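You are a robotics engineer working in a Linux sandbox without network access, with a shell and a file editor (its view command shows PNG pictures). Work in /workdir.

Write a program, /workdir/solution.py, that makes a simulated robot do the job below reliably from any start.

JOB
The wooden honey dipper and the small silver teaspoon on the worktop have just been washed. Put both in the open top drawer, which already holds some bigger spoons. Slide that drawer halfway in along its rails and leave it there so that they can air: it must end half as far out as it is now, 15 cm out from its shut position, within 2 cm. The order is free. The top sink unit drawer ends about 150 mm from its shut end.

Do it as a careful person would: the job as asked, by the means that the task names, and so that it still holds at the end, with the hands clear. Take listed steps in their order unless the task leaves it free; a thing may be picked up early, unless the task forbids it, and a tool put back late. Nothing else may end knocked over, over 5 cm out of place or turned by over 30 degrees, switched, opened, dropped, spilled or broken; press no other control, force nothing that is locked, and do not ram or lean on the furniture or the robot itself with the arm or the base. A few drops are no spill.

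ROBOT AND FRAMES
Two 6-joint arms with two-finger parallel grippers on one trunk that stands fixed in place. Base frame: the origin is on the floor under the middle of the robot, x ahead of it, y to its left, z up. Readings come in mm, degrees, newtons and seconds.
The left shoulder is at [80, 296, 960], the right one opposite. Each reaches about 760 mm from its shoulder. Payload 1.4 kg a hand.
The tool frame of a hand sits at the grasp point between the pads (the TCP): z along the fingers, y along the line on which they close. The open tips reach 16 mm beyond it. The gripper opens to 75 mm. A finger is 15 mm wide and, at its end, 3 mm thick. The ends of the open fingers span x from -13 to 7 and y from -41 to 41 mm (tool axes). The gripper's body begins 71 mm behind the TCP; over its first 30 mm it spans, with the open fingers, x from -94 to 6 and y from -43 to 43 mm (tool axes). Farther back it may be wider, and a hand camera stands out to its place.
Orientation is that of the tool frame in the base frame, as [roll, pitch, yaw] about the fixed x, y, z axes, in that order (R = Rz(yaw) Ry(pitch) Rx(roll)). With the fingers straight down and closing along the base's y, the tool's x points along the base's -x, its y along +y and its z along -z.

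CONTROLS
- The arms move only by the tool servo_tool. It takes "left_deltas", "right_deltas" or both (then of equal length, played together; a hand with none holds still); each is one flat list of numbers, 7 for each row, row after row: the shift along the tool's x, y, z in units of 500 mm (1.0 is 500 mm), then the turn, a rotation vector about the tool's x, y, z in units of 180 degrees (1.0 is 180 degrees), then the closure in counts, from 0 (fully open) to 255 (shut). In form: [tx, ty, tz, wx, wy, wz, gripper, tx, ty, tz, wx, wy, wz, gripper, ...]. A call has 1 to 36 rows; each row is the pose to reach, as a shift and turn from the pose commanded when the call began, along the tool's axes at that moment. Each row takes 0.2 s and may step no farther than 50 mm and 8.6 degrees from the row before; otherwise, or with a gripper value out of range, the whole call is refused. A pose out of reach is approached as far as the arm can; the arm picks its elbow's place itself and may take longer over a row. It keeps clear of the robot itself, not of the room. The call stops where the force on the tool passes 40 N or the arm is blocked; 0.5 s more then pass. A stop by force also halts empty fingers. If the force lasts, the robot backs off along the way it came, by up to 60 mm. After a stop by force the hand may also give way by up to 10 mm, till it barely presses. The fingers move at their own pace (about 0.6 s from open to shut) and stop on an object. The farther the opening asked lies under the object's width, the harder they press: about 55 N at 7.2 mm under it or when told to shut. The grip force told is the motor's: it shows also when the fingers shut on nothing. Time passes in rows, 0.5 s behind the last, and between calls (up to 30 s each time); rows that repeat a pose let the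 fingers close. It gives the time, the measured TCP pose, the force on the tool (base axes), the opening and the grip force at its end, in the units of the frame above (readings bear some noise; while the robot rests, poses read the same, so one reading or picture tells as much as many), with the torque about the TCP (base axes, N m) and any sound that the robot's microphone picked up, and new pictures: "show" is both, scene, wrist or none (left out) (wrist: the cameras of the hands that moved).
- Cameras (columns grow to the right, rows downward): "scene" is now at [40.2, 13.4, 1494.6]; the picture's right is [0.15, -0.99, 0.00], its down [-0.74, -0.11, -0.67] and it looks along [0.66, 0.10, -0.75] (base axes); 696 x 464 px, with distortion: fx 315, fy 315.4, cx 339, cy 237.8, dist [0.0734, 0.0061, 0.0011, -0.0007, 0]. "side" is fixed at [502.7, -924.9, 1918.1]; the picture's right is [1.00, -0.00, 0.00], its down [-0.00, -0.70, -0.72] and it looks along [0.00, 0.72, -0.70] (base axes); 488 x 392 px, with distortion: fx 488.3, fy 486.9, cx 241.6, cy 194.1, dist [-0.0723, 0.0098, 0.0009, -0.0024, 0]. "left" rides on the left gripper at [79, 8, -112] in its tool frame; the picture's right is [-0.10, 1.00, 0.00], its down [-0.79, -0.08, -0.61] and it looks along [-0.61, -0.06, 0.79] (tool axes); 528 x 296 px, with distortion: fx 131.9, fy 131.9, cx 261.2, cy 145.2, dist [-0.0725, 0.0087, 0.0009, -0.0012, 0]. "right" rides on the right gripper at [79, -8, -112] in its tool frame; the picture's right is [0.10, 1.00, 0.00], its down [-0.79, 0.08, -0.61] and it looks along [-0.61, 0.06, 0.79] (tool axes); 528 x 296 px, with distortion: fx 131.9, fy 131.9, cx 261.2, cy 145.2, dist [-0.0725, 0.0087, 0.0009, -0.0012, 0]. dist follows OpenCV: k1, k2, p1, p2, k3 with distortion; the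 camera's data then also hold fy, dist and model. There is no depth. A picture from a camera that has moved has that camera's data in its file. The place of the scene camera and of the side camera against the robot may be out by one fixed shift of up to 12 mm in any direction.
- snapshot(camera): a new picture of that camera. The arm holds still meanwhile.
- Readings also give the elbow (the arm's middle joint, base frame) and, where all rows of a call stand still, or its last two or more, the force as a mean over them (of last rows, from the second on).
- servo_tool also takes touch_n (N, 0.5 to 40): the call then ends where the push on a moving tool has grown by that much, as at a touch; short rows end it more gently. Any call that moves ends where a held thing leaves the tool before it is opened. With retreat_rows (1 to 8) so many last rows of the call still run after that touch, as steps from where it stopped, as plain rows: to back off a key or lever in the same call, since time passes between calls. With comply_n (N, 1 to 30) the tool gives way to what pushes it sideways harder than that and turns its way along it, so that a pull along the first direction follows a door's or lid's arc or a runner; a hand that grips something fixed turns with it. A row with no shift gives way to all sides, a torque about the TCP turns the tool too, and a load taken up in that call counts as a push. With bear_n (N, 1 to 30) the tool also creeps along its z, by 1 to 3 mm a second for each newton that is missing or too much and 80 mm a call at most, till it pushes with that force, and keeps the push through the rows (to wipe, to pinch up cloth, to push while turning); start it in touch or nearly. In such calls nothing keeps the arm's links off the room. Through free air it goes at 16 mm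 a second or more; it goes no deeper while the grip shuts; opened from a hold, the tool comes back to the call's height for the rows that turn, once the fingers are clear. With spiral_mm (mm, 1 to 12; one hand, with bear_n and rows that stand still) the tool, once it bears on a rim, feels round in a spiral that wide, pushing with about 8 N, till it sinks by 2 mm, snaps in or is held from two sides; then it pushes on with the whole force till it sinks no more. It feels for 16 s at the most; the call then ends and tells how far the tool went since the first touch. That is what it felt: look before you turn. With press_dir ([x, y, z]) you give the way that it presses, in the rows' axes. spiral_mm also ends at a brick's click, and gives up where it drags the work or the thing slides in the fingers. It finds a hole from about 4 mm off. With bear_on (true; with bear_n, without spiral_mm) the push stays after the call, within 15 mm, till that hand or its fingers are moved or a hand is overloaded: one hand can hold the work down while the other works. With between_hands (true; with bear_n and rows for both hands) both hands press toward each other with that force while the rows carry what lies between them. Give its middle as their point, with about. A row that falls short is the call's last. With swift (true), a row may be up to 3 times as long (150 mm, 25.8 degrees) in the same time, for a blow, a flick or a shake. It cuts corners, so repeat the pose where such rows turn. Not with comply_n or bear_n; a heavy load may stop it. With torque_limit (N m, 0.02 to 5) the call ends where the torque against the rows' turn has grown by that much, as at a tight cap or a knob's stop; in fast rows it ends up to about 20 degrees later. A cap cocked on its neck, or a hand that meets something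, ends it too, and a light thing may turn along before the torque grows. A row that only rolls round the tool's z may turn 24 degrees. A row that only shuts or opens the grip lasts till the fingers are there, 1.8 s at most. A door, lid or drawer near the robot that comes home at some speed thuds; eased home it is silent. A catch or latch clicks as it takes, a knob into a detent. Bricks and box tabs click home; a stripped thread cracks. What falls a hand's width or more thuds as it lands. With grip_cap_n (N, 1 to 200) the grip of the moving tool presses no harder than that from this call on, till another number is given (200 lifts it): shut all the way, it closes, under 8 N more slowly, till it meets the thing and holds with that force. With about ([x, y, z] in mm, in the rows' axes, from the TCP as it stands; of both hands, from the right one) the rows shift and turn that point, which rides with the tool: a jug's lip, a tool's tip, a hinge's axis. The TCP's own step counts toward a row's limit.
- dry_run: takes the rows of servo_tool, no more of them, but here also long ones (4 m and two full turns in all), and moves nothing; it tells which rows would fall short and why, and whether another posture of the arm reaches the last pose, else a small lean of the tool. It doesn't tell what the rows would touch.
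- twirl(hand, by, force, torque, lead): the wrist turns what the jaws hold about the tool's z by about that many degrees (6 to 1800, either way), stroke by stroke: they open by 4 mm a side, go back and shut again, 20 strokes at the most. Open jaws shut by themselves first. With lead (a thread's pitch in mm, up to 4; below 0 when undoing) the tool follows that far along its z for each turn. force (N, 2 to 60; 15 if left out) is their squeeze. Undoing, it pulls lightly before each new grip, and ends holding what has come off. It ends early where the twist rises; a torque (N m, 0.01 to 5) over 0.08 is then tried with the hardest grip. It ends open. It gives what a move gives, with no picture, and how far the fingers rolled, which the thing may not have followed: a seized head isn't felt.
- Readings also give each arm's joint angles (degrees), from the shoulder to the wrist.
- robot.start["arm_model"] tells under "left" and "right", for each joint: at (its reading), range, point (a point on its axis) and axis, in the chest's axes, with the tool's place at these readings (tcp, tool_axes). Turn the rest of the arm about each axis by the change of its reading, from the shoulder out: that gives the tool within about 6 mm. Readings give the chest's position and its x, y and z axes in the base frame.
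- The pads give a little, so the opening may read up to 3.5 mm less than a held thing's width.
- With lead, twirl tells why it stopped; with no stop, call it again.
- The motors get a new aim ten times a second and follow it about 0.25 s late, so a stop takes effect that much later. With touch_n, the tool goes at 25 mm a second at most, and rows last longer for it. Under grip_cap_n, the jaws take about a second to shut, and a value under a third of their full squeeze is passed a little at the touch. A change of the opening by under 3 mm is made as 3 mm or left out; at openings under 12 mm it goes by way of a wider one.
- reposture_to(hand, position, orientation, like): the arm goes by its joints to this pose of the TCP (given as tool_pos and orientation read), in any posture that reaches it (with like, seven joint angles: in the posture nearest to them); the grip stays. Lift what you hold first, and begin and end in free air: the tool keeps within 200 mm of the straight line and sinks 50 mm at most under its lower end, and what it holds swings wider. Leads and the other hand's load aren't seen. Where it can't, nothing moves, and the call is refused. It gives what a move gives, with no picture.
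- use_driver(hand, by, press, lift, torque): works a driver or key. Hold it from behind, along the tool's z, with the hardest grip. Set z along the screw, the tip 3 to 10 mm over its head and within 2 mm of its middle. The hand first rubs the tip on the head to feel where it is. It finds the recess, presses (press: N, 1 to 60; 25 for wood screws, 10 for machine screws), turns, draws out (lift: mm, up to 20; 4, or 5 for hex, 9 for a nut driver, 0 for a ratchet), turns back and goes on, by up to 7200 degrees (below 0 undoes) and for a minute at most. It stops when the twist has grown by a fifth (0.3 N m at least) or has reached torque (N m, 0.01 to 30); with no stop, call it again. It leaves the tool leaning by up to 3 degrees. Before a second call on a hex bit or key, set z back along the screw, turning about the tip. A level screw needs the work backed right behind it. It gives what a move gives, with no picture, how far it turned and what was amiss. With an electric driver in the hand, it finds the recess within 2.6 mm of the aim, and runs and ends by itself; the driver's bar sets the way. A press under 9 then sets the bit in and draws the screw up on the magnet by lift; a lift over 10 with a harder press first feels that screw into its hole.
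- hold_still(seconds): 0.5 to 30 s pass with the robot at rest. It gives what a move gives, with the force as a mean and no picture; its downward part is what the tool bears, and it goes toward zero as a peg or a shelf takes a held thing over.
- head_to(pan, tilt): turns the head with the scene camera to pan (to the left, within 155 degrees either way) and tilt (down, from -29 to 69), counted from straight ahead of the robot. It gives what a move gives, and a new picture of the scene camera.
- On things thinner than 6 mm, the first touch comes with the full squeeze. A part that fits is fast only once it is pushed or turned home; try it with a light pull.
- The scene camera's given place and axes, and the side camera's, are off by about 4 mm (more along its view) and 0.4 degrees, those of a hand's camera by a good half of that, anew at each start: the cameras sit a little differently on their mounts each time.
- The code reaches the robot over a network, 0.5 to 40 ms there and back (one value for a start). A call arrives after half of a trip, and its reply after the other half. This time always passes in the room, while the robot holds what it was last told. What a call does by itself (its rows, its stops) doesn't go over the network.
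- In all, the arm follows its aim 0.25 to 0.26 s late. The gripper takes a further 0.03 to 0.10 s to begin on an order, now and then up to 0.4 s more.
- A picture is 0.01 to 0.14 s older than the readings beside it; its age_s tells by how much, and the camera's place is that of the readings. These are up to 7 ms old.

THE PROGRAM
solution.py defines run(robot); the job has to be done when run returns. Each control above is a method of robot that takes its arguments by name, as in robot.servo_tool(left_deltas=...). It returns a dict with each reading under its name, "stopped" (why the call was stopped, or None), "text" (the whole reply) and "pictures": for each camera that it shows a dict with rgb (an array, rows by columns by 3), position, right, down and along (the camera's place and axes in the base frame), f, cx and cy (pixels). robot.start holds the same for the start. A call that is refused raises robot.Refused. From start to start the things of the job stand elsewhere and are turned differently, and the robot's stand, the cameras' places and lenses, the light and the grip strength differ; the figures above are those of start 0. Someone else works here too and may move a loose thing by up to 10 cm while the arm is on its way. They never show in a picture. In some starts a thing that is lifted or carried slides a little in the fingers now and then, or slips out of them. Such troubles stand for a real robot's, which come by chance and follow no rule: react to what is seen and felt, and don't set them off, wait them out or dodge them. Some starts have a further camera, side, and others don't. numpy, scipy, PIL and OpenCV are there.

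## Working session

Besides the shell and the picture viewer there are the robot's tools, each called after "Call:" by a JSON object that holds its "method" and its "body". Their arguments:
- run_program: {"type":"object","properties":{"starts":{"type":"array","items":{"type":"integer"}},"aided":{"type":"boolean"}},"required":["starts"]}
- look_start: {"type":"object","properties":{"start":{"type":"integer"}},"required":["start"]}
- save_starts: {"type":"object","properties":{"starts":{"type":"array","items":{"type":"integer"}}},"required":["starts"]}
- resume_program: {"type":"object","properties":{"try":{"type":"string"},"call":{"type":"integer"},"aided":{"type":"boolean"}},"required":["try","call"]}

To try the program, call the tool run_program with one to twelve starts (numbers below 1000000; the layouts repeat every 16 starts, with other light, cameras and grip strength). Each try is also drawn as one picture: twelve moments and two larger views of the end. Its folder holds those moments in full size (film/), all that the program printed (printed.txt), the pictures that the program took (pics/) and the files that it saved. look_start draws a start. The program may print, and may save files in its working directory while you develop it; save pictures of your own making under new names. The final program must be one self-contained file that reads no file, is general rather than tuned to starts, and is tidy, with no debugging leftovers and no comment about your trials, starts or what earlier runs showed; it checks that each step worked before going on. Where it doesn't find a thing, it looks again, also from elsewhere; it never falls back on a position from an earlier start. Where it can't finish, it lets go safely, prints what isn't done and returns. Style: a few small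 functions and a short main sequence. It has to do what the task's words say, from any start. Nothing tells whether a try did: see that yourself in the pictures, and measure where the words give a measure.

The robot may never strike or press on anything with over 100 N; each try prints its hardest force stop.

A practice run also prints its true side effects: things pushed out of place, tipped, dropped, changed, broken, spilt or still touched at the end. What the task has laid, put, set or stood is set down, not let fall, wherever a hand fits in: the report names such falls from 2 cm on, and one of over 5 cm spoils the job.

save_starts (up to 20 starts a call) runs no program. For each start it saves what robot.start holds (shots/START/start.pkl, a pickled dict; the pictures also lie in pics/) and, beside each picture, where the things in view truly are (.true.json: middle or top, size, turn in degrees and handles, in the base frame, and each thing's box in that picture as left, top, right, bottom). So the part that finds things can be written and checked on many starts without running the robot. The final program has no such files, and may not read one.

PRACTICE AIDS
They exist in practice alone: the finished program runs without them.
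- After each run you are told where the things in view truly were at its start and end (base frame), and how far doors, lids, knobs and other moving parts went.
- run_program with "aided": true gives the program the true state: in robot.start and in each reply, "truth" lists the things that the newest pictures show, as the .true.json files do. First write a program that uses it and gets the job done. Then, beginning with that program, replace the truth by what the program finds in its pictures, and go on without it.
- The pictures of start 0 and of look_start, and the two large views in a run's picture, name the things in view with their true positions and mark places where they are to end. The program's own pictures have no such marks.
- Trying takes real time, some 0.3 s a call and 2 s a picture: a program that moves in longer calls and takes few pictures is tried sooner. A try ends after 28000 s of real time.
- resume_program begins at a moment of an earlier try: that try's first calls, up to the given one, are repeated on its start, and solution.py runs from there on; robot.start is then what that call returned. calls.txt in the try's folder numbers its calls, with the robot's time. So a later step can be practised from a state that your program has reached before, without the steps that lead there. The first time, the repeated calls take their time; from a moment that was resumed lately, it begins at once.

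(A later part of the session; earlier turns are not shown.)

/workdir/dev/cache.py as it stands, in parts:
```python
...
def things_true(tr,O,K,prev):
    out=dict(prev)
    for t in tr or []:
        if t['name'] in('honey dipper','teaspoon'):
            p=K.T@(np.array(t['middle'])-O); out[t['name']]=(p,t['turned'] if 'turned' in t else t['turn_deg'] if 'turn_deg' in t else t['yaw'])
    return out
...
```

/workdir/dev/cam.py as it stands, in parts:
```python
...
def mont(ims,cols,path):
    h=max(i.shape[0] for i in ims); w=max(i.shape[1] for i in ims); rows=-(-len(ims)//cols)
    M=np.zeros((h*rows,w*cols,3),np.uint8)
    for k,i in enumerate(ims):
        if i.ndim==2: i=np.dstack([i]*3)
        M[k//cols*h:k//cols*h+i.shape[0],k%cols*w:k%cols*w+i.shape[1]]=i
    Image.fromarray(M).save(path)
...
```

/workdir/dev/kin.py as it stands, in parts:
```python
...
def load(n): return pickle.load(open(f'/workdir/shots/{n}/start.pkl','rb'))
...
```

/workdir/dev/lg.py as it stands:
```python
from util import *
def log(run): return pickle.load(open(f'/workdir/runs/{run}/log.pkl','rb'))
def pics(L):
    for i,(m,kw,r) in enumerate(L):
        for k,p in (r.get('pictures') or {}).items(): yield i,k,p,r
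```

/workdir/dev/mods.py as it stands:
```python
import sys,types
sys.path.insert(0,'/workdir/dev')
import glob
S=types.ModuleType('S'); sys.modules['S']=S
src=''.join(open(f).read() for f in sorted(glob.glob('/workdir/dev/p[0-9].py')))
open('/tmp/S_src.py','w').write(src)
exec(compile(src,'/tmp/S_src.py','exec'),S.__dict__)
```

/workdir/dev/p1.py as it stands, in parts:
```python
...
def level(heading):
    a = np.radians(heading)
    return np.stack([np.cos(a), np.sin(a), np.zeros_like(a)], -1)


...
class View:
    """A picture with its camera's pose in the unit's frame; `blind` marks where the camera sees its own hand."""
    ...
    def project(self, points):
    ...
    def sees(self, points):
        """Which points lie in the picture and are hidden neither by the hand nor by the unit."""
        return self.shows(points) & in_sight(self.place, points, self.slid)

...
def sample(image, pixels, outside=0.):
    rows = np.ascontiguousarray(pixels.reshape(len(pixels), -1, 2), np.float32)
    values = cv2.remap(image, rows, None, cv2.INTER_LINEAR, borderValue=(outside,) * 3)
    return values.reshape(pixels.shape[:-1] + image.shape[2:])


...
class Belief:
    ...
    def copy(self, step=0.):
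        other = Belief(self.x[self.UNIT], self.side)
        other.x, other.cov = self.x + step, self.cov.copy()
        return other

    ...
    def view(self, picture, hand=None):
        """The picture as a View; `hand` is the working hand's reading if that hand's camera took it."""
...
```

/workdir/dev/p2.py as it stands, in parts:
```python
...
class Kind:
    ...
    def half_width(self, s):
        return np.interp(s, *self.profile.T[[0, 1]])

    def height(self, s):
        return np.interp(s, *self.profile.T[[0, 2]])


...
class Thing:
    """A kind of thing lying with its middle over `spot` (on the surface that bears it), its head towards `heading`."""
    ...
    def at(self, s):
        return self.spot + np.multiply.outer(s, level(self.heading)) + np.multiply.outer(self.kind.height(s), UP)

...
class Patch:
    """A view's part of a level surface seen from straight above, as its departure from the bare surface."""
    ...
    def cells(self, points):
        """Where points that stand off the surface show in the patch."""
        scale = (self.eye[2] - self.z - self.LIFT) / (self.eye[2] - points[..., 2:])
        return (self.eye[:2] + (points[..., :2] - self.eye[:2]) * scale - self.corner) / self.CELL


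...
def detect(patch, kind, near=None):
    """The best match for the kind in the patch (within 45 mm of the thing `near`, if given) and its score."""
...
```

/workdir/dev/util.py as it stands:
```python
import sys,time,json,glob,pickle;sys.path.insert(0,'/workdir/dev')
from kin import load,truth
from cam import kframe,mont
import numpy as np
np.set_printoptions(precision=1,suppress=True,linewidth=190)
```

```bash
cd /workdir; sed -i "s/t\['middle'\]/t['centre']/; s/t\['turned'\] if 'turned' in t else t\['turn_deg'\] if 'turn_deg' in t else t\['yaw'\]/t['yaw']/" dev/cache.py; cd dev; time (ls -d ../runs/005_* ../runs/006_* | xargs -n 8 -P 2 env OMP_NUM_THREADS=1 OPENBLAS_NUM_THREADS=1 python3 cache.py)
cat > evd.py <<'E'
from lg import *
from mods import S
def views(pat='*'):
    for f in sorted(glob.glob(f'/workdir/dev/cache/{pat}.pkl')):
        for e in pickle.load(open(f,'rb')): e['V']=S.View(*e['view']); yield e
def err(t,tr):
    d=t.spot[:2]-tr[0][:2]; a=S.level(tr[1])[:2]
    return d@a, d@(-a[1],a[0]), (t.heading-tr[1]+180)%360-180
if __name__=='__main__':
    for e in views():
        t0=time.time(); P=S.Patch(e['V'],S.WORKTOP); s=f"{e['run'][4:]:8s} {e['i']:2d} {e['cam']:5s}"
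        for k in (S.DIPPER,S.TEASPOON):
            tr=e['true'][k.name]; T=S.Thing(k,(*tr[0][:2],S.TOP),tr[1]); pts=T.at(np.linspace(-68,68,15))
            vis=e['V'].sees(pts).mean(); dist=np.linalg.norm(e['V'].place-tr[0])
            t,sc=S.detect(P,k); er=err(t,tr) if t else (99,99,99)
            ok=abs(er[0])<15 and abs(er[1])<15 and abs(er[2])<15
            s+=f" | vis {vis:.1f} d {dist:3.0f} sc {sc:.2f} "+(f"{er[0]:5.1f} {er[1]:5.1f} {er[2]:5.1f}" if ok else '   -- false --   ')
        print(s)
E
time python3 evd.py > /tmp/o.txt; grep scene /tmp/o.txt; grep left /tmp/o.txt | head -60
```

```text
start0    5 scene | vis 1.0 d 822 sc 1.12  -1.0   3.1  -0.5 | vis 1.0 d 794 sc 0.95  -4.8   4.9  -0.5
start11   5 scene | vis 1.0 d 776 sc 1.10   0.7  -2.6   0.5 | vis 1.0 d 819 sc 0.98  -2.3  -0.9   1.0
start3    5 scene | vis 1.0 d 821 sc 1.15  -0.5  -3.3   0.5 | vis 1.0 d 781 sc 1.01  -0.4  -2.9   1.0
start8    5 scene | vis 1.0 d 779 sc 1.24  -0.3   2.7   0.5 | vis 1.0 d 857 sc 0.81    -- false --   
start1    5 scene | vis 1.0 d 850 sc 1.18  -2.4   2.5   0.5 | vis 1.0 d 870 sc 0.87   2.2   4.2   0.0
start10   5 scene | vis 1.0 d 853 sc 1.16   3.3   0.1  -0.5 | vis 1.0 d 804 sc 1.13  -4.4   1.4   1.0
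start12   5 scene | vis 1.0 d 807 sc 1.09   3.9   0.8   1.0 | vis 1.0 d 881 sc 0.97  -0.5   4.0   0.5
start13   5 scene | vis 1.0 d 842 sc 1.22   3.0   2.0   0.5 | vis 1.0 d 795 sc 1.04  -4.9  -6.0  -1.0
start14   5 scene | vis 1.0 d 802 sc 1.19  -0.0  -3.1   0.5 | vis 1.0 d 876 sc 0.87  -0.2   5.3   2.5
start15   5 scene | vis 1.0 d 797 sc 1.25   2.2  -2.7   0.0 | vis 1.0 d 890 sc 1.05  -1.5   2.4   1.5
start2    5 scene | vis 1.0 d 860 sc 1.14  -2.3   3.2   0.5 | vis 1.0 d 872 sc 0.92    -- false --   
start4    5 scene | vis 1.0 d 817 sc 1.01  -0.7   0.0   0.5 | vis 1.0 d 830 sc 1.14  -4.3   0.4   0.5
start5    5 scene | vis 1.0 d 809 sc 1.06   2.3   1.6   0.5 | vis 1.0 d 919 sc 0.90    -- false --   
start6    5 scene | vis 1.0 d 826 sc 1.08   0.0  -1.6  -0.5 | vis 1.0 d 856 sc 0.80    -- false --   
start7    5 scene | vis 1.0 d 892 sc 1.15   2.6  -0.9   0.5 | vis 1.0 d 820 sc 0.84    -- false --   
start9    5 scene | vis 1.0 d 903 sc 0.91   3.4   0.1   0.0 | vis 1.0 d 784 sc 1.13  -1.4   3.6  -1.0
start0    7 left  | vis 0.0 d 183 sc 0.00    -- false --    | vis 0.0 d 201 sc 0.00    -- false --   
start0    9 left  | vis 0.5 d 307 sc 0.44  -4.2   4.3  -0.5 | vis 0.0 d 368 sc 0.85    -- false --   
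start0   11 left  | vis 1.0 d 311 sc 1.03  -0.3   2.9  -1.0 | vis 1.0 d 221 sc 0.86    -- false --   
start0   13 left  | vis 0.3 d 260 sc 0.20   2.8   3.0   0.5 | vis 0.7 d 233 sc 0.83    -- false --   
start0   15 left  | vis 1.0 d 341 sc 0.92   3.0   2.3  -0.5 | vis 1.0 d 215 sc 0.61  -4.2   1.0   2.0
start11   7 left  | vis 0.0 d 306 sc 0.08    -- false --    | vis 0.0 d 437 sc 0.41    -- false --   
start11   9 left  | vis 0.0 d 308 sc 0.10    -- false --    | vis 0.0 d 440 sc 0.91    -- false --   
start11  11 left  | vis 1.0 d 234 sc 1.13   0.9  -2.3   1.0 | vis 1.0 d 303 sc 0.69    -- false --   
start11  13 left  | vis 1.0 d 264 sc 1.10  -1.5  -2.5   1.0 | vis 1.0 d 327 sc 1.03  -3.5   0.6   1.5
start11  15 left  | vis 0.8 d 320 sc 0.67    -- false --    | vis 1.0 d 243 sc 0.87   2.2  -1.9   0.0
start3    7 left  | vis 0.0 d 200 sc 0.06    -- false --    | vis 0.0 d 263 sc 0.37    -- false --   
start3    9 left  | vis 0.0 d 287 sc 0.15    -- false --    | vis 0.5 d 317 sc 0.86    -- false --   
start3   11 left  | vis 0.5 d 327 sc 0.34    -- false --    | vis 1.0 d 321 sc 0.72    -- false --   
start3   13 left  | vis 1.0 d 307 sc 1.15   4.2  -2.3   0.0 | vis 1.0 d 223 sc 0.83    -- false --   
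start3   15 left  | vis 1.0 d 409 sc 0.90   1.4  -2.6  -0.5 | vis 1.0 d 303 sc 0.83    -- false --   
start8    7 left  | vis 0.0 d 310 sc 0.00    -- false --    | vis 0.0 d 452 sc 0.00    -- false --   
start8    9 left  | vis 0.3 d 349 sc 0.32    -- false --    | vis 0.1 d 505 sc 0.90    -- false --   
start8   11 left  | vis 1.0 d 263 sc 1.27   1.0   2.0   1.0 | vis 1.0 d 385 sc 0.63    -- false --   
start8   13 left  | vis 1.0 d 219 sc 1.29  -9.8   5.3   0.0 | vis 0.4 d 286 sc 0.96    -- false --   
start8   15 left  | vis 0.6 d 278 sc 0.52    -- false --    | vis 1.0 d 229 sc 0.63 -10.9  -9.7  -7.5
start1    7 left  | vis 0.0 d 226 sc 0.00    -- false --    | vis 0.0 d 294 sc 0.00    -- false --   
start1    9 left  | vis 0.0 d 381 sc 0.10    -- false --    | vis 0.0 d 467 sc 0.97    -- false --   
start1   11 left  | vis 1.0 d 289 sc 0.88  -0.1   1.1  -1.0 | vis 1.0 d 333 sc 0.81    -- false --   
start1   13 left  | vis 1.0 d 224 sc 1.24  -0.2   2.2   0.5 | vis 1.0 d 254 sc 0.85    -- false --   
start1   15 left  | vis 1.0 d 382 sc 0.99   0.6   3.8   0.5 | vis 1.0 d 274 sc 0.71    -- false --   
start10   7 left  | vis 0.0 d 249 sc 0.00    -- false --    | vis 0.0 d 250 sc 0.80    -- false --   
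start10   9 left  | vis 0.0 d 334 sc 0.02    -- false --    | vis 0.0 d 310 sc 0.69    -- false --   
start10  11 left  | vis 0.0 d 383 sc 0.04    -- false --    | vis 1.0 d 336 sc 0.98    -- false --   
start10  13 left  | vis 1.0 d 336 sc 1.16   5.1  -5.1   0.0 | vis 1.0 d 268 sc 0.85    -- false --   
start10  15 left  | vis 0.5 d 387 sc 0.46    -- false --    | vis 0.7 d 308 sc 0.62    -- false --   
start12   7 left  | vis 0.0 d 227 sc 0.00    -- false --    | vis 0.0 d 307 sc 0.74    -- false --   
start12   9 left  | vis 0.0 d 292 sc 0.00    -- false --    | vis 0.0 d 385 sc 0.79    -- false --   
start12  11 left  | vis 1.0 d 322 sc 0.92   6.5   0.8   0.5 | vis 0.9 d 429 sc 0.95    -- false --   
start12  13 left  | vis 1.0 d 276 sc 1.19   1.1  -0.1   0.5 | vis 1.0 d 312 sc 0.84  -2.0   4.9   4.5
start12  15 left  | vis 1.0 d 319 sc 0.81   3.2  -1.9  -0.5 | vis 1.0 d 342 sc 0.91  11.9   2.8   0.5
start13   7 left  | vis 0.0 d 206 sc 0.00    -- false --    | vis 0.0 d 413 sc 0.00    -- false --   
start13   9 left  | vis 0.0 d 313 sc 0.10    -- false --    | vis 0.9 d 460 sc 0.65    -- false --   
start13  11 left  | vis 1.0 d 320 sc 1.11  -1.3   2.2  -0.5 | vis 1.0 d 323 sc 1.01   0.9   0.7   2.0
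start13  13 left  | vis 1.0 d 328 sc 1.09  -7.0   4.3   0.5 | vis 1.0 d 221 sc 0.97    -- false --   
start13  15 left  | vis 1.0 d 343 sc 1.30  -1.9   3.6   0.5 | vis 0.2 d 325 sc 0.97    -- false --   
start14   7 left  | vis 0.0 d 214 sc 0.00    -- false --    | vis 0.0 d 354 sc 0.34    -- false --   
start14   9 left  | vis 0.0 d 280 sc 0.00    -- false --    | vis 0.4 d 425 sc 0.96    -- false --   
start14  11 left  | vis 0.5 d 313 sc 0.43    -- false --    | vis 1.0 d 456 sc 0.62    -- false --   
start14  13 left  | vis 1.0 d 337 sc 0.63  -0.0  -3.2   0.0 | vis 1.0 d 303 sc 1.01  -2.6   2.9   1.0
start14  15 left  | vis 1.0 d 396 sc 0.54  -1.6   0.1  -0.5 | vis 1.0 d 294 sc 1.22   0.2   2.5   0.5
start15   7 left  | vis 0.0 d 217 sc 0.00    -- false --    | vis 0.0 d 339 sc 0.25    -- false --   
start15   9 left  | vis 0.1 d 273 sc 0.11    -- false --    | vis 0.0 d 406 sc 0.78    -- false --   
start15  11 left  | vis 0.7 d 302 sc 0.52   3.0  -1.7   0.0 | vis 1.0 d 449 sc 0.97    -- false --   
start15  13 left  | vis 0.8 d 336 sc 0.92    -- false --    | vis 1.0 d 332 sc 0.95  -0.8   6.9   1.5
start15  15 left  | vis 1.0 d 340 sc 0.75  -4.1  -6.3   0.0 | vis 1.0 d 283 sc 0.81    -- false --   
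start2    7 left  | vis 0.0 d 215 sc 0.00    -- false --    | vis 0.0 d 256 sc 0.00    -- false --   
start2    9 left  | vis 0.0 d 355 sc 0.10    -- false --    | vis 0.0 d 426 sc 0.81    -- false --   
start2   11 left  | vis 1.0 d 340 sc 0.98  -1.4   3.0   1.5 | vis 1.0 d 307 sc 0.97  -2.3  -4.0   1.0
start2   13 left  | vis 0.7 d 260 sc 0.49    -- false --    | vis 1.0 d 237 sc 0.80    -- false --   
start2   15 left  | vis 1.0 d 448 sc 0.89   5.1   4.2   0.5 | vis 1.0 d 323 sc 1.06  -7.5   0.0   0.0
start4    7 left  | vis 0.1 d 190 sc 0.02    -- false --    | vis 0.0 d 294 sc 0.41    -- false --   
start4    9 left  | vis 0.6 d 257 sc 0.54    -- false --    | vis 0.0 d 342 sc 0.68    -- false --   
start4   11 left  | vis 0.7 d 298 sc 0.52    -- false --    | vis 1.0 d 374 sc 0.74    -- false --   
start4   13 left  | vis 0.9 d 289 sc 0.83   1.0   1.5   0.0 | vis 1.0 d 277 sc 1.05  -1.8   3.0  -0.5
start4   15 left  | vis 1.0 d 357 sc 0.82   2.8   6.6   1.5 | vis 1.0 d 278 sc 0.87    -- false --   
real	0m15.680s
user	0m30.136s
sys	0m0.993s

real	0m56.552s
user	0m55.728s
sys	0m1.167s
```

```bash
cd /workdir/dev; cat > vis.py <<'E'
from evd import *
import cv2
def rect(V,area,lift=7,cell=2.):
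    (u0,v0,z),(u1,v1)=area
    u,v=np.meshgrid(np.arange(u0,u1,cell),np.arange(v0,v1,cell)); P=np.dstack([u,v,np.full_like(u,z+lift)])
    im=S.sample(np.asarray(V.picture['rgb']),V.project(P)); im[~V.sees(P)]//=3
    return im
def mark(im,P,t,col):
    c=P.cells(t.at(np.array([-70.,48,70])))
    cv2.circle(im,tuple(np.rint(c[1]).astype(int).tolist()),14,col,1); cv2.circle(im,tuple(np.rint(c[0]).astype(int).tolist()),4,col,1)
E
python3 - <<'E'
from vis import *
ims=[]
for e in views():
    if e['cam']=='scene' and e['run'][9:] in('8','2','5','6','7','14'):
        P=S.Patch(e['V'],S.WORKTOP); im=rect(e['V'],S.WORKTOP); t,sc=S.detect(P,S.TEASPOON); mark(im,P,t,(255,0,0))
        ims+= [im[::-1],np.uint8(P.marked*P.seen*255)[::-1]]
mont(ims,4,'/workdir/view/a.png')
E
```

```text
(no output)
```

View /workdir/view/a.png

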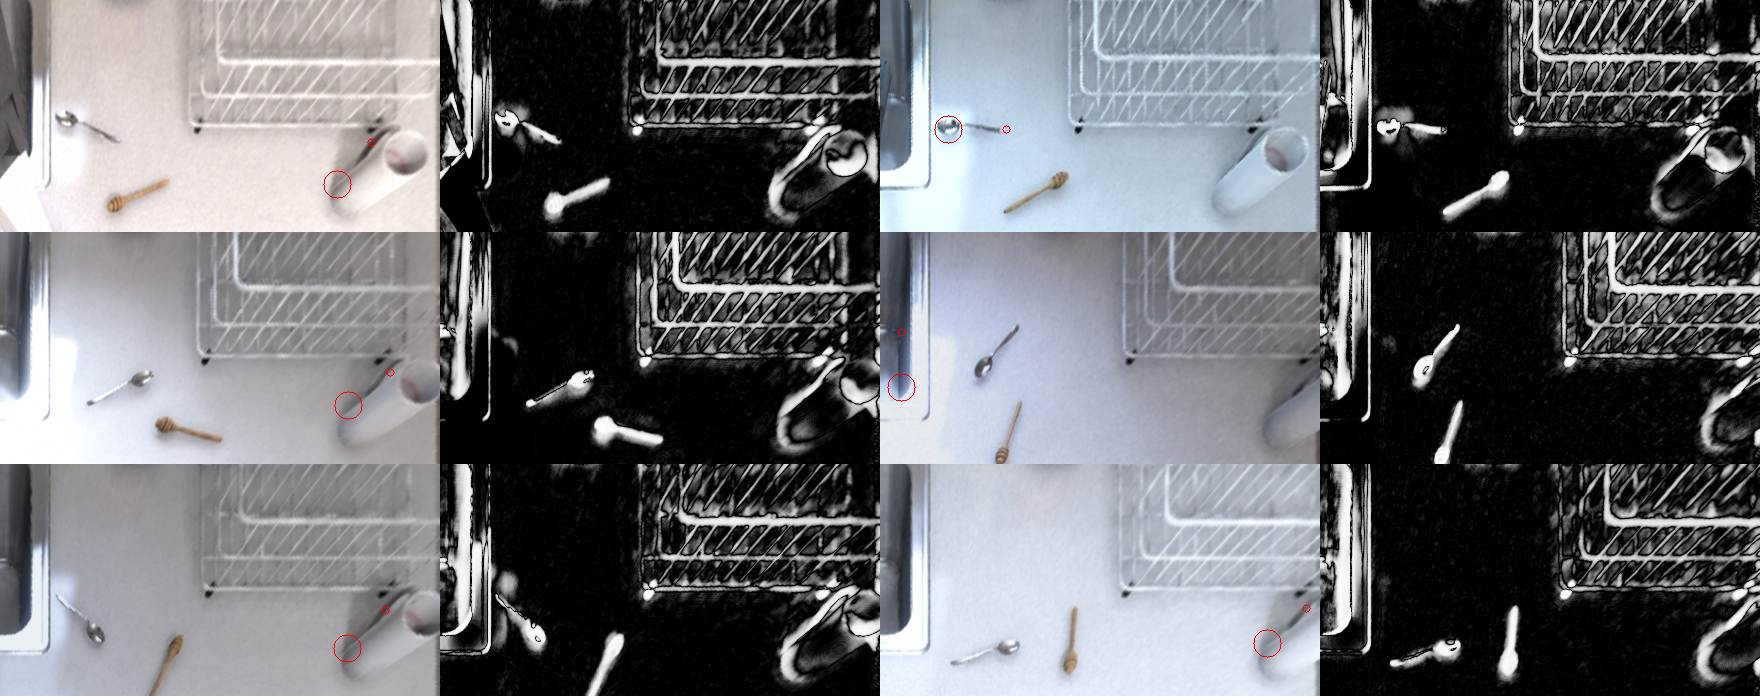

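```bash
cd /workdir/dev; python3 - <<'E'
from vis import *
ims=[]; A=((-520.,S.EDGE+1,S.TOP),(-60.,600.))
for e in views():
    tr=e['true']['teaspoon']; T=S.Thing(S.TEASPOON,(*tr[0][:2],S.TOP),tr[1])
    if e['cam']=='left' and e['V'].sees(T.at(np.linspace(-68,68,15))).all() and np.linalg.norm(e['V'].place-tr[0])<310:
        P=S.Patch(e['V'],A); im=rect(e['V'],A); mark(im,P,T,(0,255,0))
        ims+= [im[::-1],np.uint8(P.marked*P.seen*255)[::-1]]
print(len(ims))
mont(ims[:48],8,'/workdir/view/a.png')
E
```

```text
50
```

View /workdir/view/a.png

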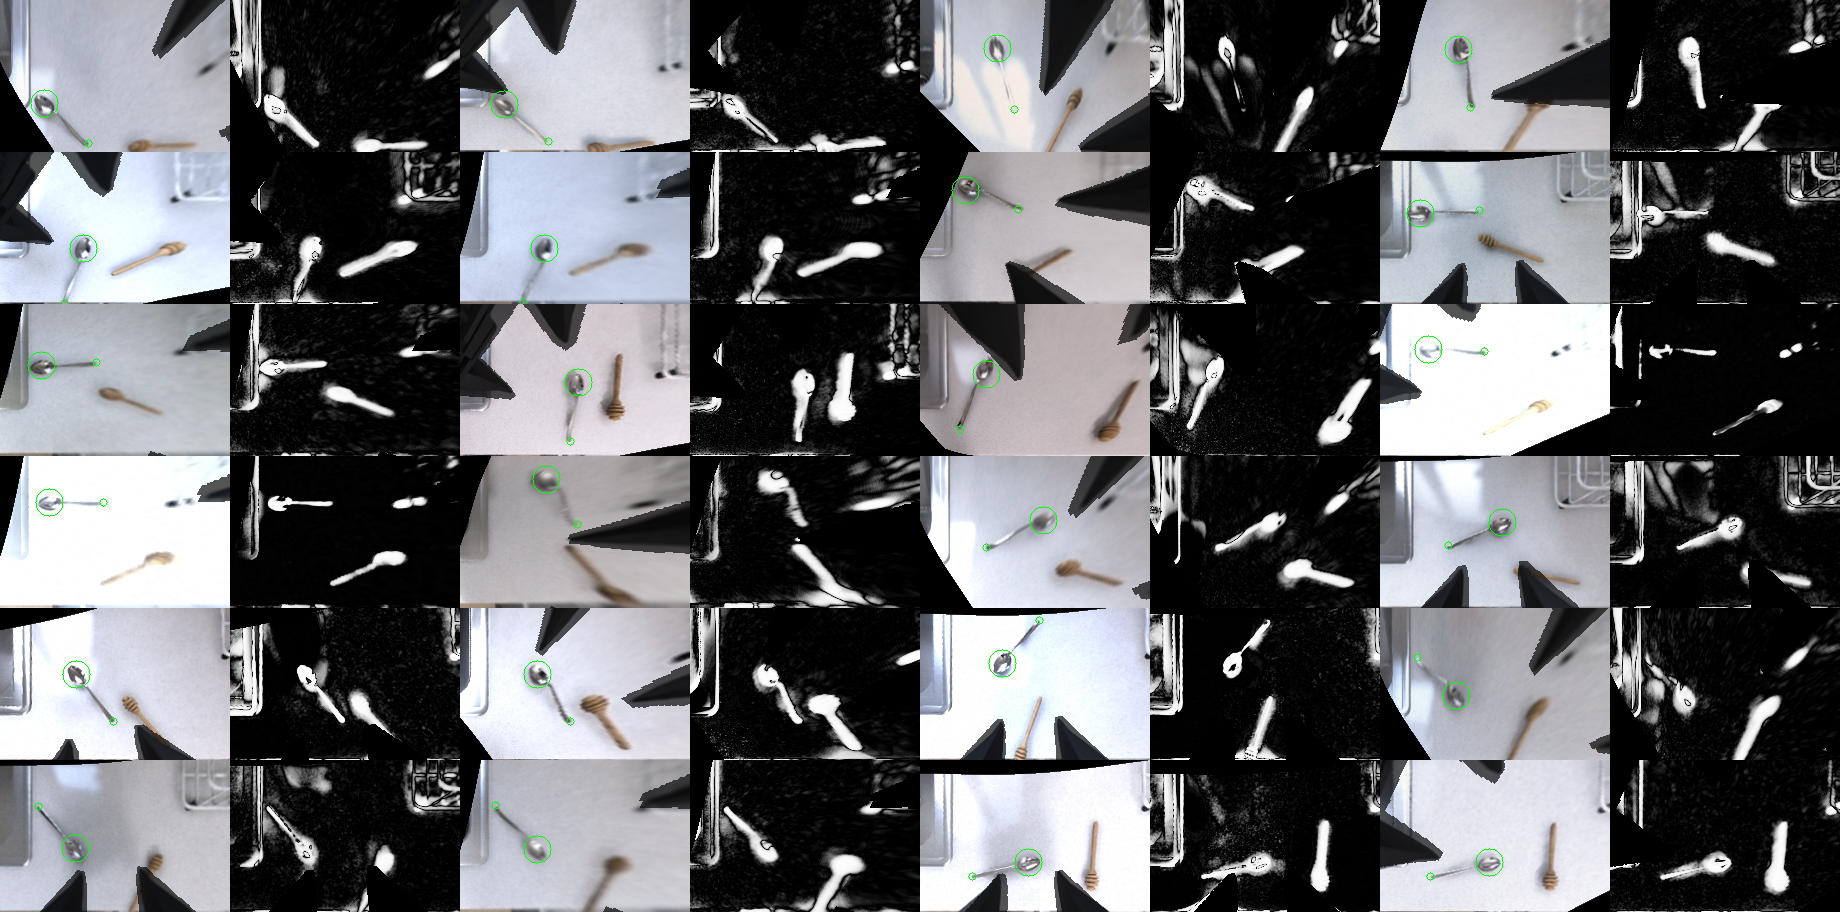

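```bash
cd /workdir/dev; cat > det2.py <<'E'
from vis import *
from scipy.ndimage import distance_transform_edt
from mods import S
level,UP,grid,sample,squash,Thing=S.level,S.UP,S.grid,S.sample,S.squash,S.Thing
PAR=dict(bold=.16,thin=.035,med=9,ring=8,nz=2.5,side=8,wood=.15,dil=1)
class Patch(S.Patch):
    def __init__(self, view, area):
        (u0, v0, self.z), (u1, v1) = area
        self.eye, self.corner = view.place, np.array([u0, v0])
        u, v = np.meshgrid(np.arange(u0, u1, self.CELL), np.arange(v0, v1, self.CELL))
        points = np.dstack([u, v, np.full_like(u, self.z + self.LIFT)])
        self.seen = view.sees(points) & view.sees(points - self.LIFT * UP) & (view.place[2] - self.z > 0.2 * np.hypot(u - view.place[0], v - view.place[1]))
        self.seen &= (u > -458) | (v < 367)
        flat = sample(np.nan_to_num(cv2.GaussianBlur(np.log(np.asarray(view.picture['rgb'], np.float32) + 20), (0, 0), 0.5)), view.project(points))
        flat = flat[tuple(distance_transform_edt(~self.seen, return_distances=False, return_indices=True))]
        self.coded = np.stack([(flat.mean(2) - 3) * 95, (flat[..., 0] - flat[..., 2]) * 160 + 100, flat[..., 0] * 0], -1)
        self.signals()
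    def signals(self):
        coded=self.coded; c8=np.clip(coded + 0.5, 0, 255).astype(np.uint8)
        wide = coded - cv2.medianBlur(c8, 35); fine=(coded - cv2.medianBlur(c8, PAR['med']))[...,0]/95
        light, warmth = wide[..., 0] / 95, wide[..., 1] / 160
        noise = 1.5 * np.median(np.abs(fine[self.seen])) if self.seen.any() else 0
        self.wood = squash(np.maximum(cv2.GaussianBlur(warmth, (0, 0), 0.6), 0), PAR['wood'])
        bold=squash(light, PAR['bold'])
        if PAR['dil']: bold=cv2.morphologyEx(bold,cv2.MORPH_CLOSE,cv2.getStructuringElement(cv2.MORPH_ELLIPSE,(2*PAR['dil']+1,)*2))
        self.bold = bold*(1-self.wood)
        self.thin = squash(fine, PAR['thin'] + PAR['nz'] * noise)*(1-self.wood)
def stencil(kind):
    def rows(s, across):
        return np.concatenate([np.column_stack([s, a(kind.half_width(s)), kind.height(s)]) for a in across])
    head, handle = np.linspace(kind.neck + 5, 66, 7), np.linspace(-67, kind.neck - 8, 16)
    tip = [(s, t, 10) for s, t in ((78, 0), (77, 8), (77, -8), (kind.neck - 4, 11), (kind.neck - 4, -11))]
    return [rows(head, [lambda w, k=k: k * w for k in (-.8, -.4, 0, .4, .8)]),
            np.concatenate([rows(head, [lambda w, k=k: k * (w + PAR['ring']) for k in (-1, 1)]), tip]),
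            rows(handle, [lambda w, k=k: k * w for k in (-.5, 0, .5)]),
            np.concatenate([rows(handle, [lambda w, k=k: k * (w + PAR['side']) for k in (-1, 1)]), [(s, t, 2) for s in (-78, -86) for t in (-3, 0, 3)]])]
def likeness(patch, kind, poses,st,sig):
    along = level(poses[:, 2])[:, None]
    origin = np.column_stack([poses[:, :2], np.full(len(poses), patch.z)])[:, None]
    means = []
    for part, unseen,signal in zip(st, (0.25, 0.3, 0.15, 0.2),(sig[0],sig[0],sig[1],sig[1])):
        points = origin + part[:, :1] * along + part[:, 1:2] * np.cross(UP, along) + part[:, 2:] * UP
        value, seen = sample(signal, patch.cells(points)).mean(1).T
        means.append(value + unseen * (1 - seen))
    return means[0] - means[1], means[2] - means[3]
def cands(patch, kind, n=16):
    sig=[np.dstack([s*patch.seen,patch.seen]).astype(np.float32) for s in ((patch.wood,)*2 if kind.wooden else (patch.bold,patch.thin))]
    signal=sig[0][...,0]; st=stencil(kind)
    blobs = cv2.GaussianBlur(signal, (0, 0), 3.5) - cv2.GaussianBlur(signal, (0, 0), 10)
    rows, columns = np.nonzero((blobs == cv2.dilate(blobs, np.ones((9, 9)))) & (blobs > 0.03))
    heads = (patch.corner + patch.CELL * np.column_stack([columns, rows]))[np.argsort(-blobs[rows, columns])]
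    out=[]
    for head in heads[:n]:
        pose = np.r_[head, 0.]
        for shifts, turns in (((-5, 0, 5), np.arange(0, 360, 4)), (np.arange(-6, 7, 2), np.arange(-6, 7, 2)), (np.arange(-1.5, 2, .75), np.arange(-2, 2.1, .5))):
            tries = pose + np.column_stack(grid(shifts, shifts, turns))
            poses = tries - 48 * level(tries[:, 2])
            parts = likeness(patch, kind, poses,st,sig)
            score = np.minimum(*parts) + 0.5 * np.maximum(*parts)
            i = score.argmax(); pose = tries[i]
        out.append((score[i],Thing(kind, (*poses[i, :2], patch.z), poses[i, 2]),parts[0][i],parts[1][i]))
    return sorted(out,key=lambda o:-o[0])
AREA=(-580.,S.EDGE+1,S.TOP),(90.,640.)
def evaluate(E,kind,verbose=False):
    R=[]
    for e in E:
        tr=e['true'][kind.name]; T=Thing(kind,(*tr[0][:2],S.TOP),tr[1]); vis=e['V'].sees(T.at(np.linspace(-68,68,15))).mean()
        e['P'].signals(); good=(0,(0,0,0),0,0); bad=(0,None)
        for sc,t,a,b in cands(e['P'],kind):
            er=err(t,tr)
            if abs(er[0])<20 and abs(er[1])<16 and abs(er[2])<15:
                if sc>good[0]: good=(sc,er,a,b)
            elif sc>bad[0]: bad=(sc,t)
        R.append((e['cam']=='scene',vis,good[0],bad[0],*good[1],good[2],good[3])); e['bad']=bad[1]; e['R']=R[-1]
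    R=np.array(R,float)
    for nm,m in (('scene',R[:,0]==1),('wrist',R[:,0]==0)):
        v=m&(R[:,1]>.99); 
        print(nm,v.sum(),'true pct',np.percentile(R[v,2],[0,5,20,50]).round(2).tolist(),'false',np.percentile(R[m,3],[50,80,95,100]).round(2).tolist(),'wrong',int((R[v,2]<=R[v,3]).sum()),'minmargin',(R[v,2]-R[v,3]).min().round(2),'err',np.abs(R[v,4:7]).mean(0),np.abs(R[v,4:7]).max(0))
    return R
def loadE():
    E=list(views())
    for e in E: e['P']=Patch(e['V'],AREA)
    return E
if __name__=='__main__':
    E=loadE(); evaluate(E,S.DIPPER)
    base=dict(PAR)
    for ch in [{},dict(bold=.1),dict(bold=.25),dict(thin=.02),dict(thin=.06),dict(med=13),dict(dil=0),dict(dil=3),dict(side=11),dict(ring=11)]:
        PAR.update(base); PAR.update(ch); print(ch); evaluate(E,S.TEASPOON)
E
time python3 det2.py
```

```text
scene 16 true pct [0.91, 0.99, 1.08, 1.15] false [0.77, 0.88, 0.93, 0.98] wrong 0 minmargin 0.21 err [1.8 1.9 0.5] [3.9 3.3 1. ]
wrist 35 true pct [0.42, 0.57, 0.82, 0.98] false [0.43, 0.7, 0.83, 0.97] wrong 0 minmargin 0.05 err [3.  2.5 0.6] [9.8 6.6 2. ]
{}
scene 16 true pct [0.73, 0.74, 0.78, 0.96] false [0.63, 0.69, 0.75, 0.75] wrong 0 minmargin 0.16 err [2.5 2.5 1. ] [5.6 4.4 2. ]
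wrist 40 true pct [0.0, 0.38, 0.67, 0.83] false [0.46, 0.59, 0.7, 0.96] wrong 4 minmargin -0.92 err [4.  3.  1.2] [16.6  8.1  5. ]
{'bold': 0.1}
scene 16 true pct [0.69, 0.72, 0.78, 0.97] false [0.71, 0.78, 0.8, 0.81] wrong 1 minmargin -0.0 err [1.9 2.5 1.2] [4.7 4.4 2.5]
wrist 40 true pct [0.0, 0.41, 0.67, 0.82] false [0.54, 0.66, 0.78, 0.99] wrong 6 minmargin -0.97 err [4.2 3.  1.5] [16.6  8.5  4.5]
{'bold': 0.25}
scene 16 true pct [0.69, 0.72, 0.74, 0.91] false [0.57, 0.59, 0.65, 0.66] wrong 0 minmargin 0.16 err [2.7 2.5 0.8] [6.3 4.4 1.5]
wrist 40 true pct [0.0, 0.0, 0.62, 0.78] false [0.41, 0.53, 0.63, 0.83] wrong 4 minmargin -0.83 err [3.5 2.9 0.9] [11.9  7.8  5. ]
{'thin': 0.02}
scene 16 true pct [0.77, 0.78, 0.85, 0.99] false [0.65, 0.71, 0.76, 0.77] wrong 0 minmargin 0.16 err [2.4 2.6 1. ] [5.6 4.6 2. ]
wrist 40 true pct [0.0, 0.43, 0.72, 0.86] false [0.5, 0.6, 0.71, 0.94] wrong 3 minmargin -0.94 err [3.9 3.  1.1] [18.5  8.1  5. ]
{'thin': 0.06}
scene 16 true pct [0.63, 0.65, 0.71, 0.91] false [0.6, 0.67, 0.73, 0.73] wrong 0 minmargin 0.1 err [2.4 2.8 0.9] [5.3 5.9 2. ]
wrist 40 true pct [0.0, 0.0, 0.57, 0.8] false [0.42, 0.55, 0.68, 0.96] wrong 5 minmargin -0.88 err [3.3 2.8 1. ] [11.6  8.3  5. ]
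{'med': 13}
scene 16 true pct [0.77, 0.77, 0.85, 0.98] false [0.68, 0.71, 0.78, 0.79] wrong 0 minmargin 0.15 err [2.7 3.1 1.2] [7.1 8.6 2. ]
wrist 40 true pct [0.0, 0.0, 0.66, 0.85] false [0.5, 0.61, 0.78, 0.95] wrong 4 minmargin -0.95 err [3.3 2.9 1.1] [11.4  8.2  5. ]
{'dil': 0}
scene 16 true pct [0.72, 0.74, 0.77, 0.95] false [0.63, 0.71, 0.75, 0.76] wrong 0 minmargin 0.15 err [2.3 2.5 0.9] [4.8 4.7 2. ]
wrist 40 true pct [0.0, 0.0, 0.66, 0.8] false [0.47, 0.59, 0.7, 0.96] wrong 6 minmargin -0.92 err [3.5 2.8 1.1] [11.5  7.6  5.5]
{'dil': 3}
scene 16 true pct [0.75, 0.78, 0.81, 1.01] false [0.64, 0.69, 0.75, 0.75] wrong 0 minmargin 0.12 err [2.4 2.5 0.8] [5.1 4.4 2. ]
wrist 40 true pct [0.0, 0.38, 0.69, 0.86] false [0.48, 0.6, 0.7, 0.95] wrong 3 minmargin -0.92 err [3.7 3.  0.9] [16.6  7.3  3.5]
{'side': 11}
scene 16 true pct [0.76, 0.76, 0.79, 0.97] false [0.66, 0.72, 0.78, 0.79] wrong 0 minmargin 0.1 err [2.4 2.8 1. ] [5.1 6.7 2. ]
wrist 40 true pct [0.0, 0.0, 0.68, 0.84] false [0.48, 0.62, 0.72, 0.96] wrong 6 minmargin -0.92 err [3.3 3.  0.9] [12.4  8.2  5. ]
{'ring': 11}
scene 16 true pct [0.75, 0.77, 0.79, 0.97] false [0.64, 0.7, 0.75, 0.76] wrong 0 minmargin 0.16 err [2.6 2.5 1. ] [6.3 4.7 2. ]
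wrist 40 true pct [0.0, 0.0, 0.67, 0.89] false [0.47, 0.58, 0.7, 0.95] wrong 4 minmargin -0.91 err [3.8 3.  1.1] [11.6  8.5  3.5]
real	2m45.397s
user	2m45.171s
sys	0m0.404s
```

```bash
cd /workdir/dev; python3 - <<'E'
from det2 import *
PAR.update(bold=.2,thin=.02,dil=2)
E=loadE()
for kind in (S.TEASPOON,S.DIPPER):
    R=evaluate(E,kind)
    sel=[e for e in E if (e['R'][1]>.99 and e['R'][2]<max(.55,e['R'][3]+.1))]+sorted(E,key=lambda e:-e['R'][3])[:8]
    ims=[]
    for e in sel[:12]:
        tr=e['true'][kind.name]; T=S.Thing(kind,(*tr[0][:2],S.TOP),tr[1]); P=e['P']
        im=rect(e['V'],AREA); mark(im,P,T,(0,255,0)); 
        if e['bad']: mark(im,P,e['bad'],(255,0,0))
        im=im[::-1].copy(); cv2.putText(im,f"{e['run'][9:]} {e['i']} {e['R'][2]:.2f} {e['R'][3]:.2f}",(2,12),0,.45,(0,0,255),1)
        ims+=[im,np.uint8(np.dstack([P.bold,P.thin,P.wood])*P.seen[...,None]*255)[::-1]]
    mont(ims,4,f'/workdir/view/{"ab"[kind.wooden]}.png')
E
```

```text
scene 16 true pct [0.79, 0.81, 0.86, 0.99] false [0.64, 0.66, 0.71, 0.73] wrong 0 minmargin 0.17 err [2.5 2.6 0.9] [5.5 4.8 2. ]
wrist 40 true pct [0.0, 0.38, 0.73, 0.86] false [0.47, 0.58, 0.69, 0.91] wrong 3 minmargin -0.9 err [3.5 2.9 1. ] [12.4  7.9  4.5]
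scene 16 true pct [0.91, 0.99, 1.08, 1.15] false [0.77, 0.88, 0.93, 0.98] wrong 0 minmargin 0.21 err [1.8 1.9 0.5] [3.9 3.3 1. ]
wrist 35 true pct [0.42, 0.57, 0.82, 0.98] false [0.43, 0.7, 0.83, 0.97] wrong 0 minmargin 0.05 err [3.  2.5 0.6] [9.8 6.6 2. ]
```

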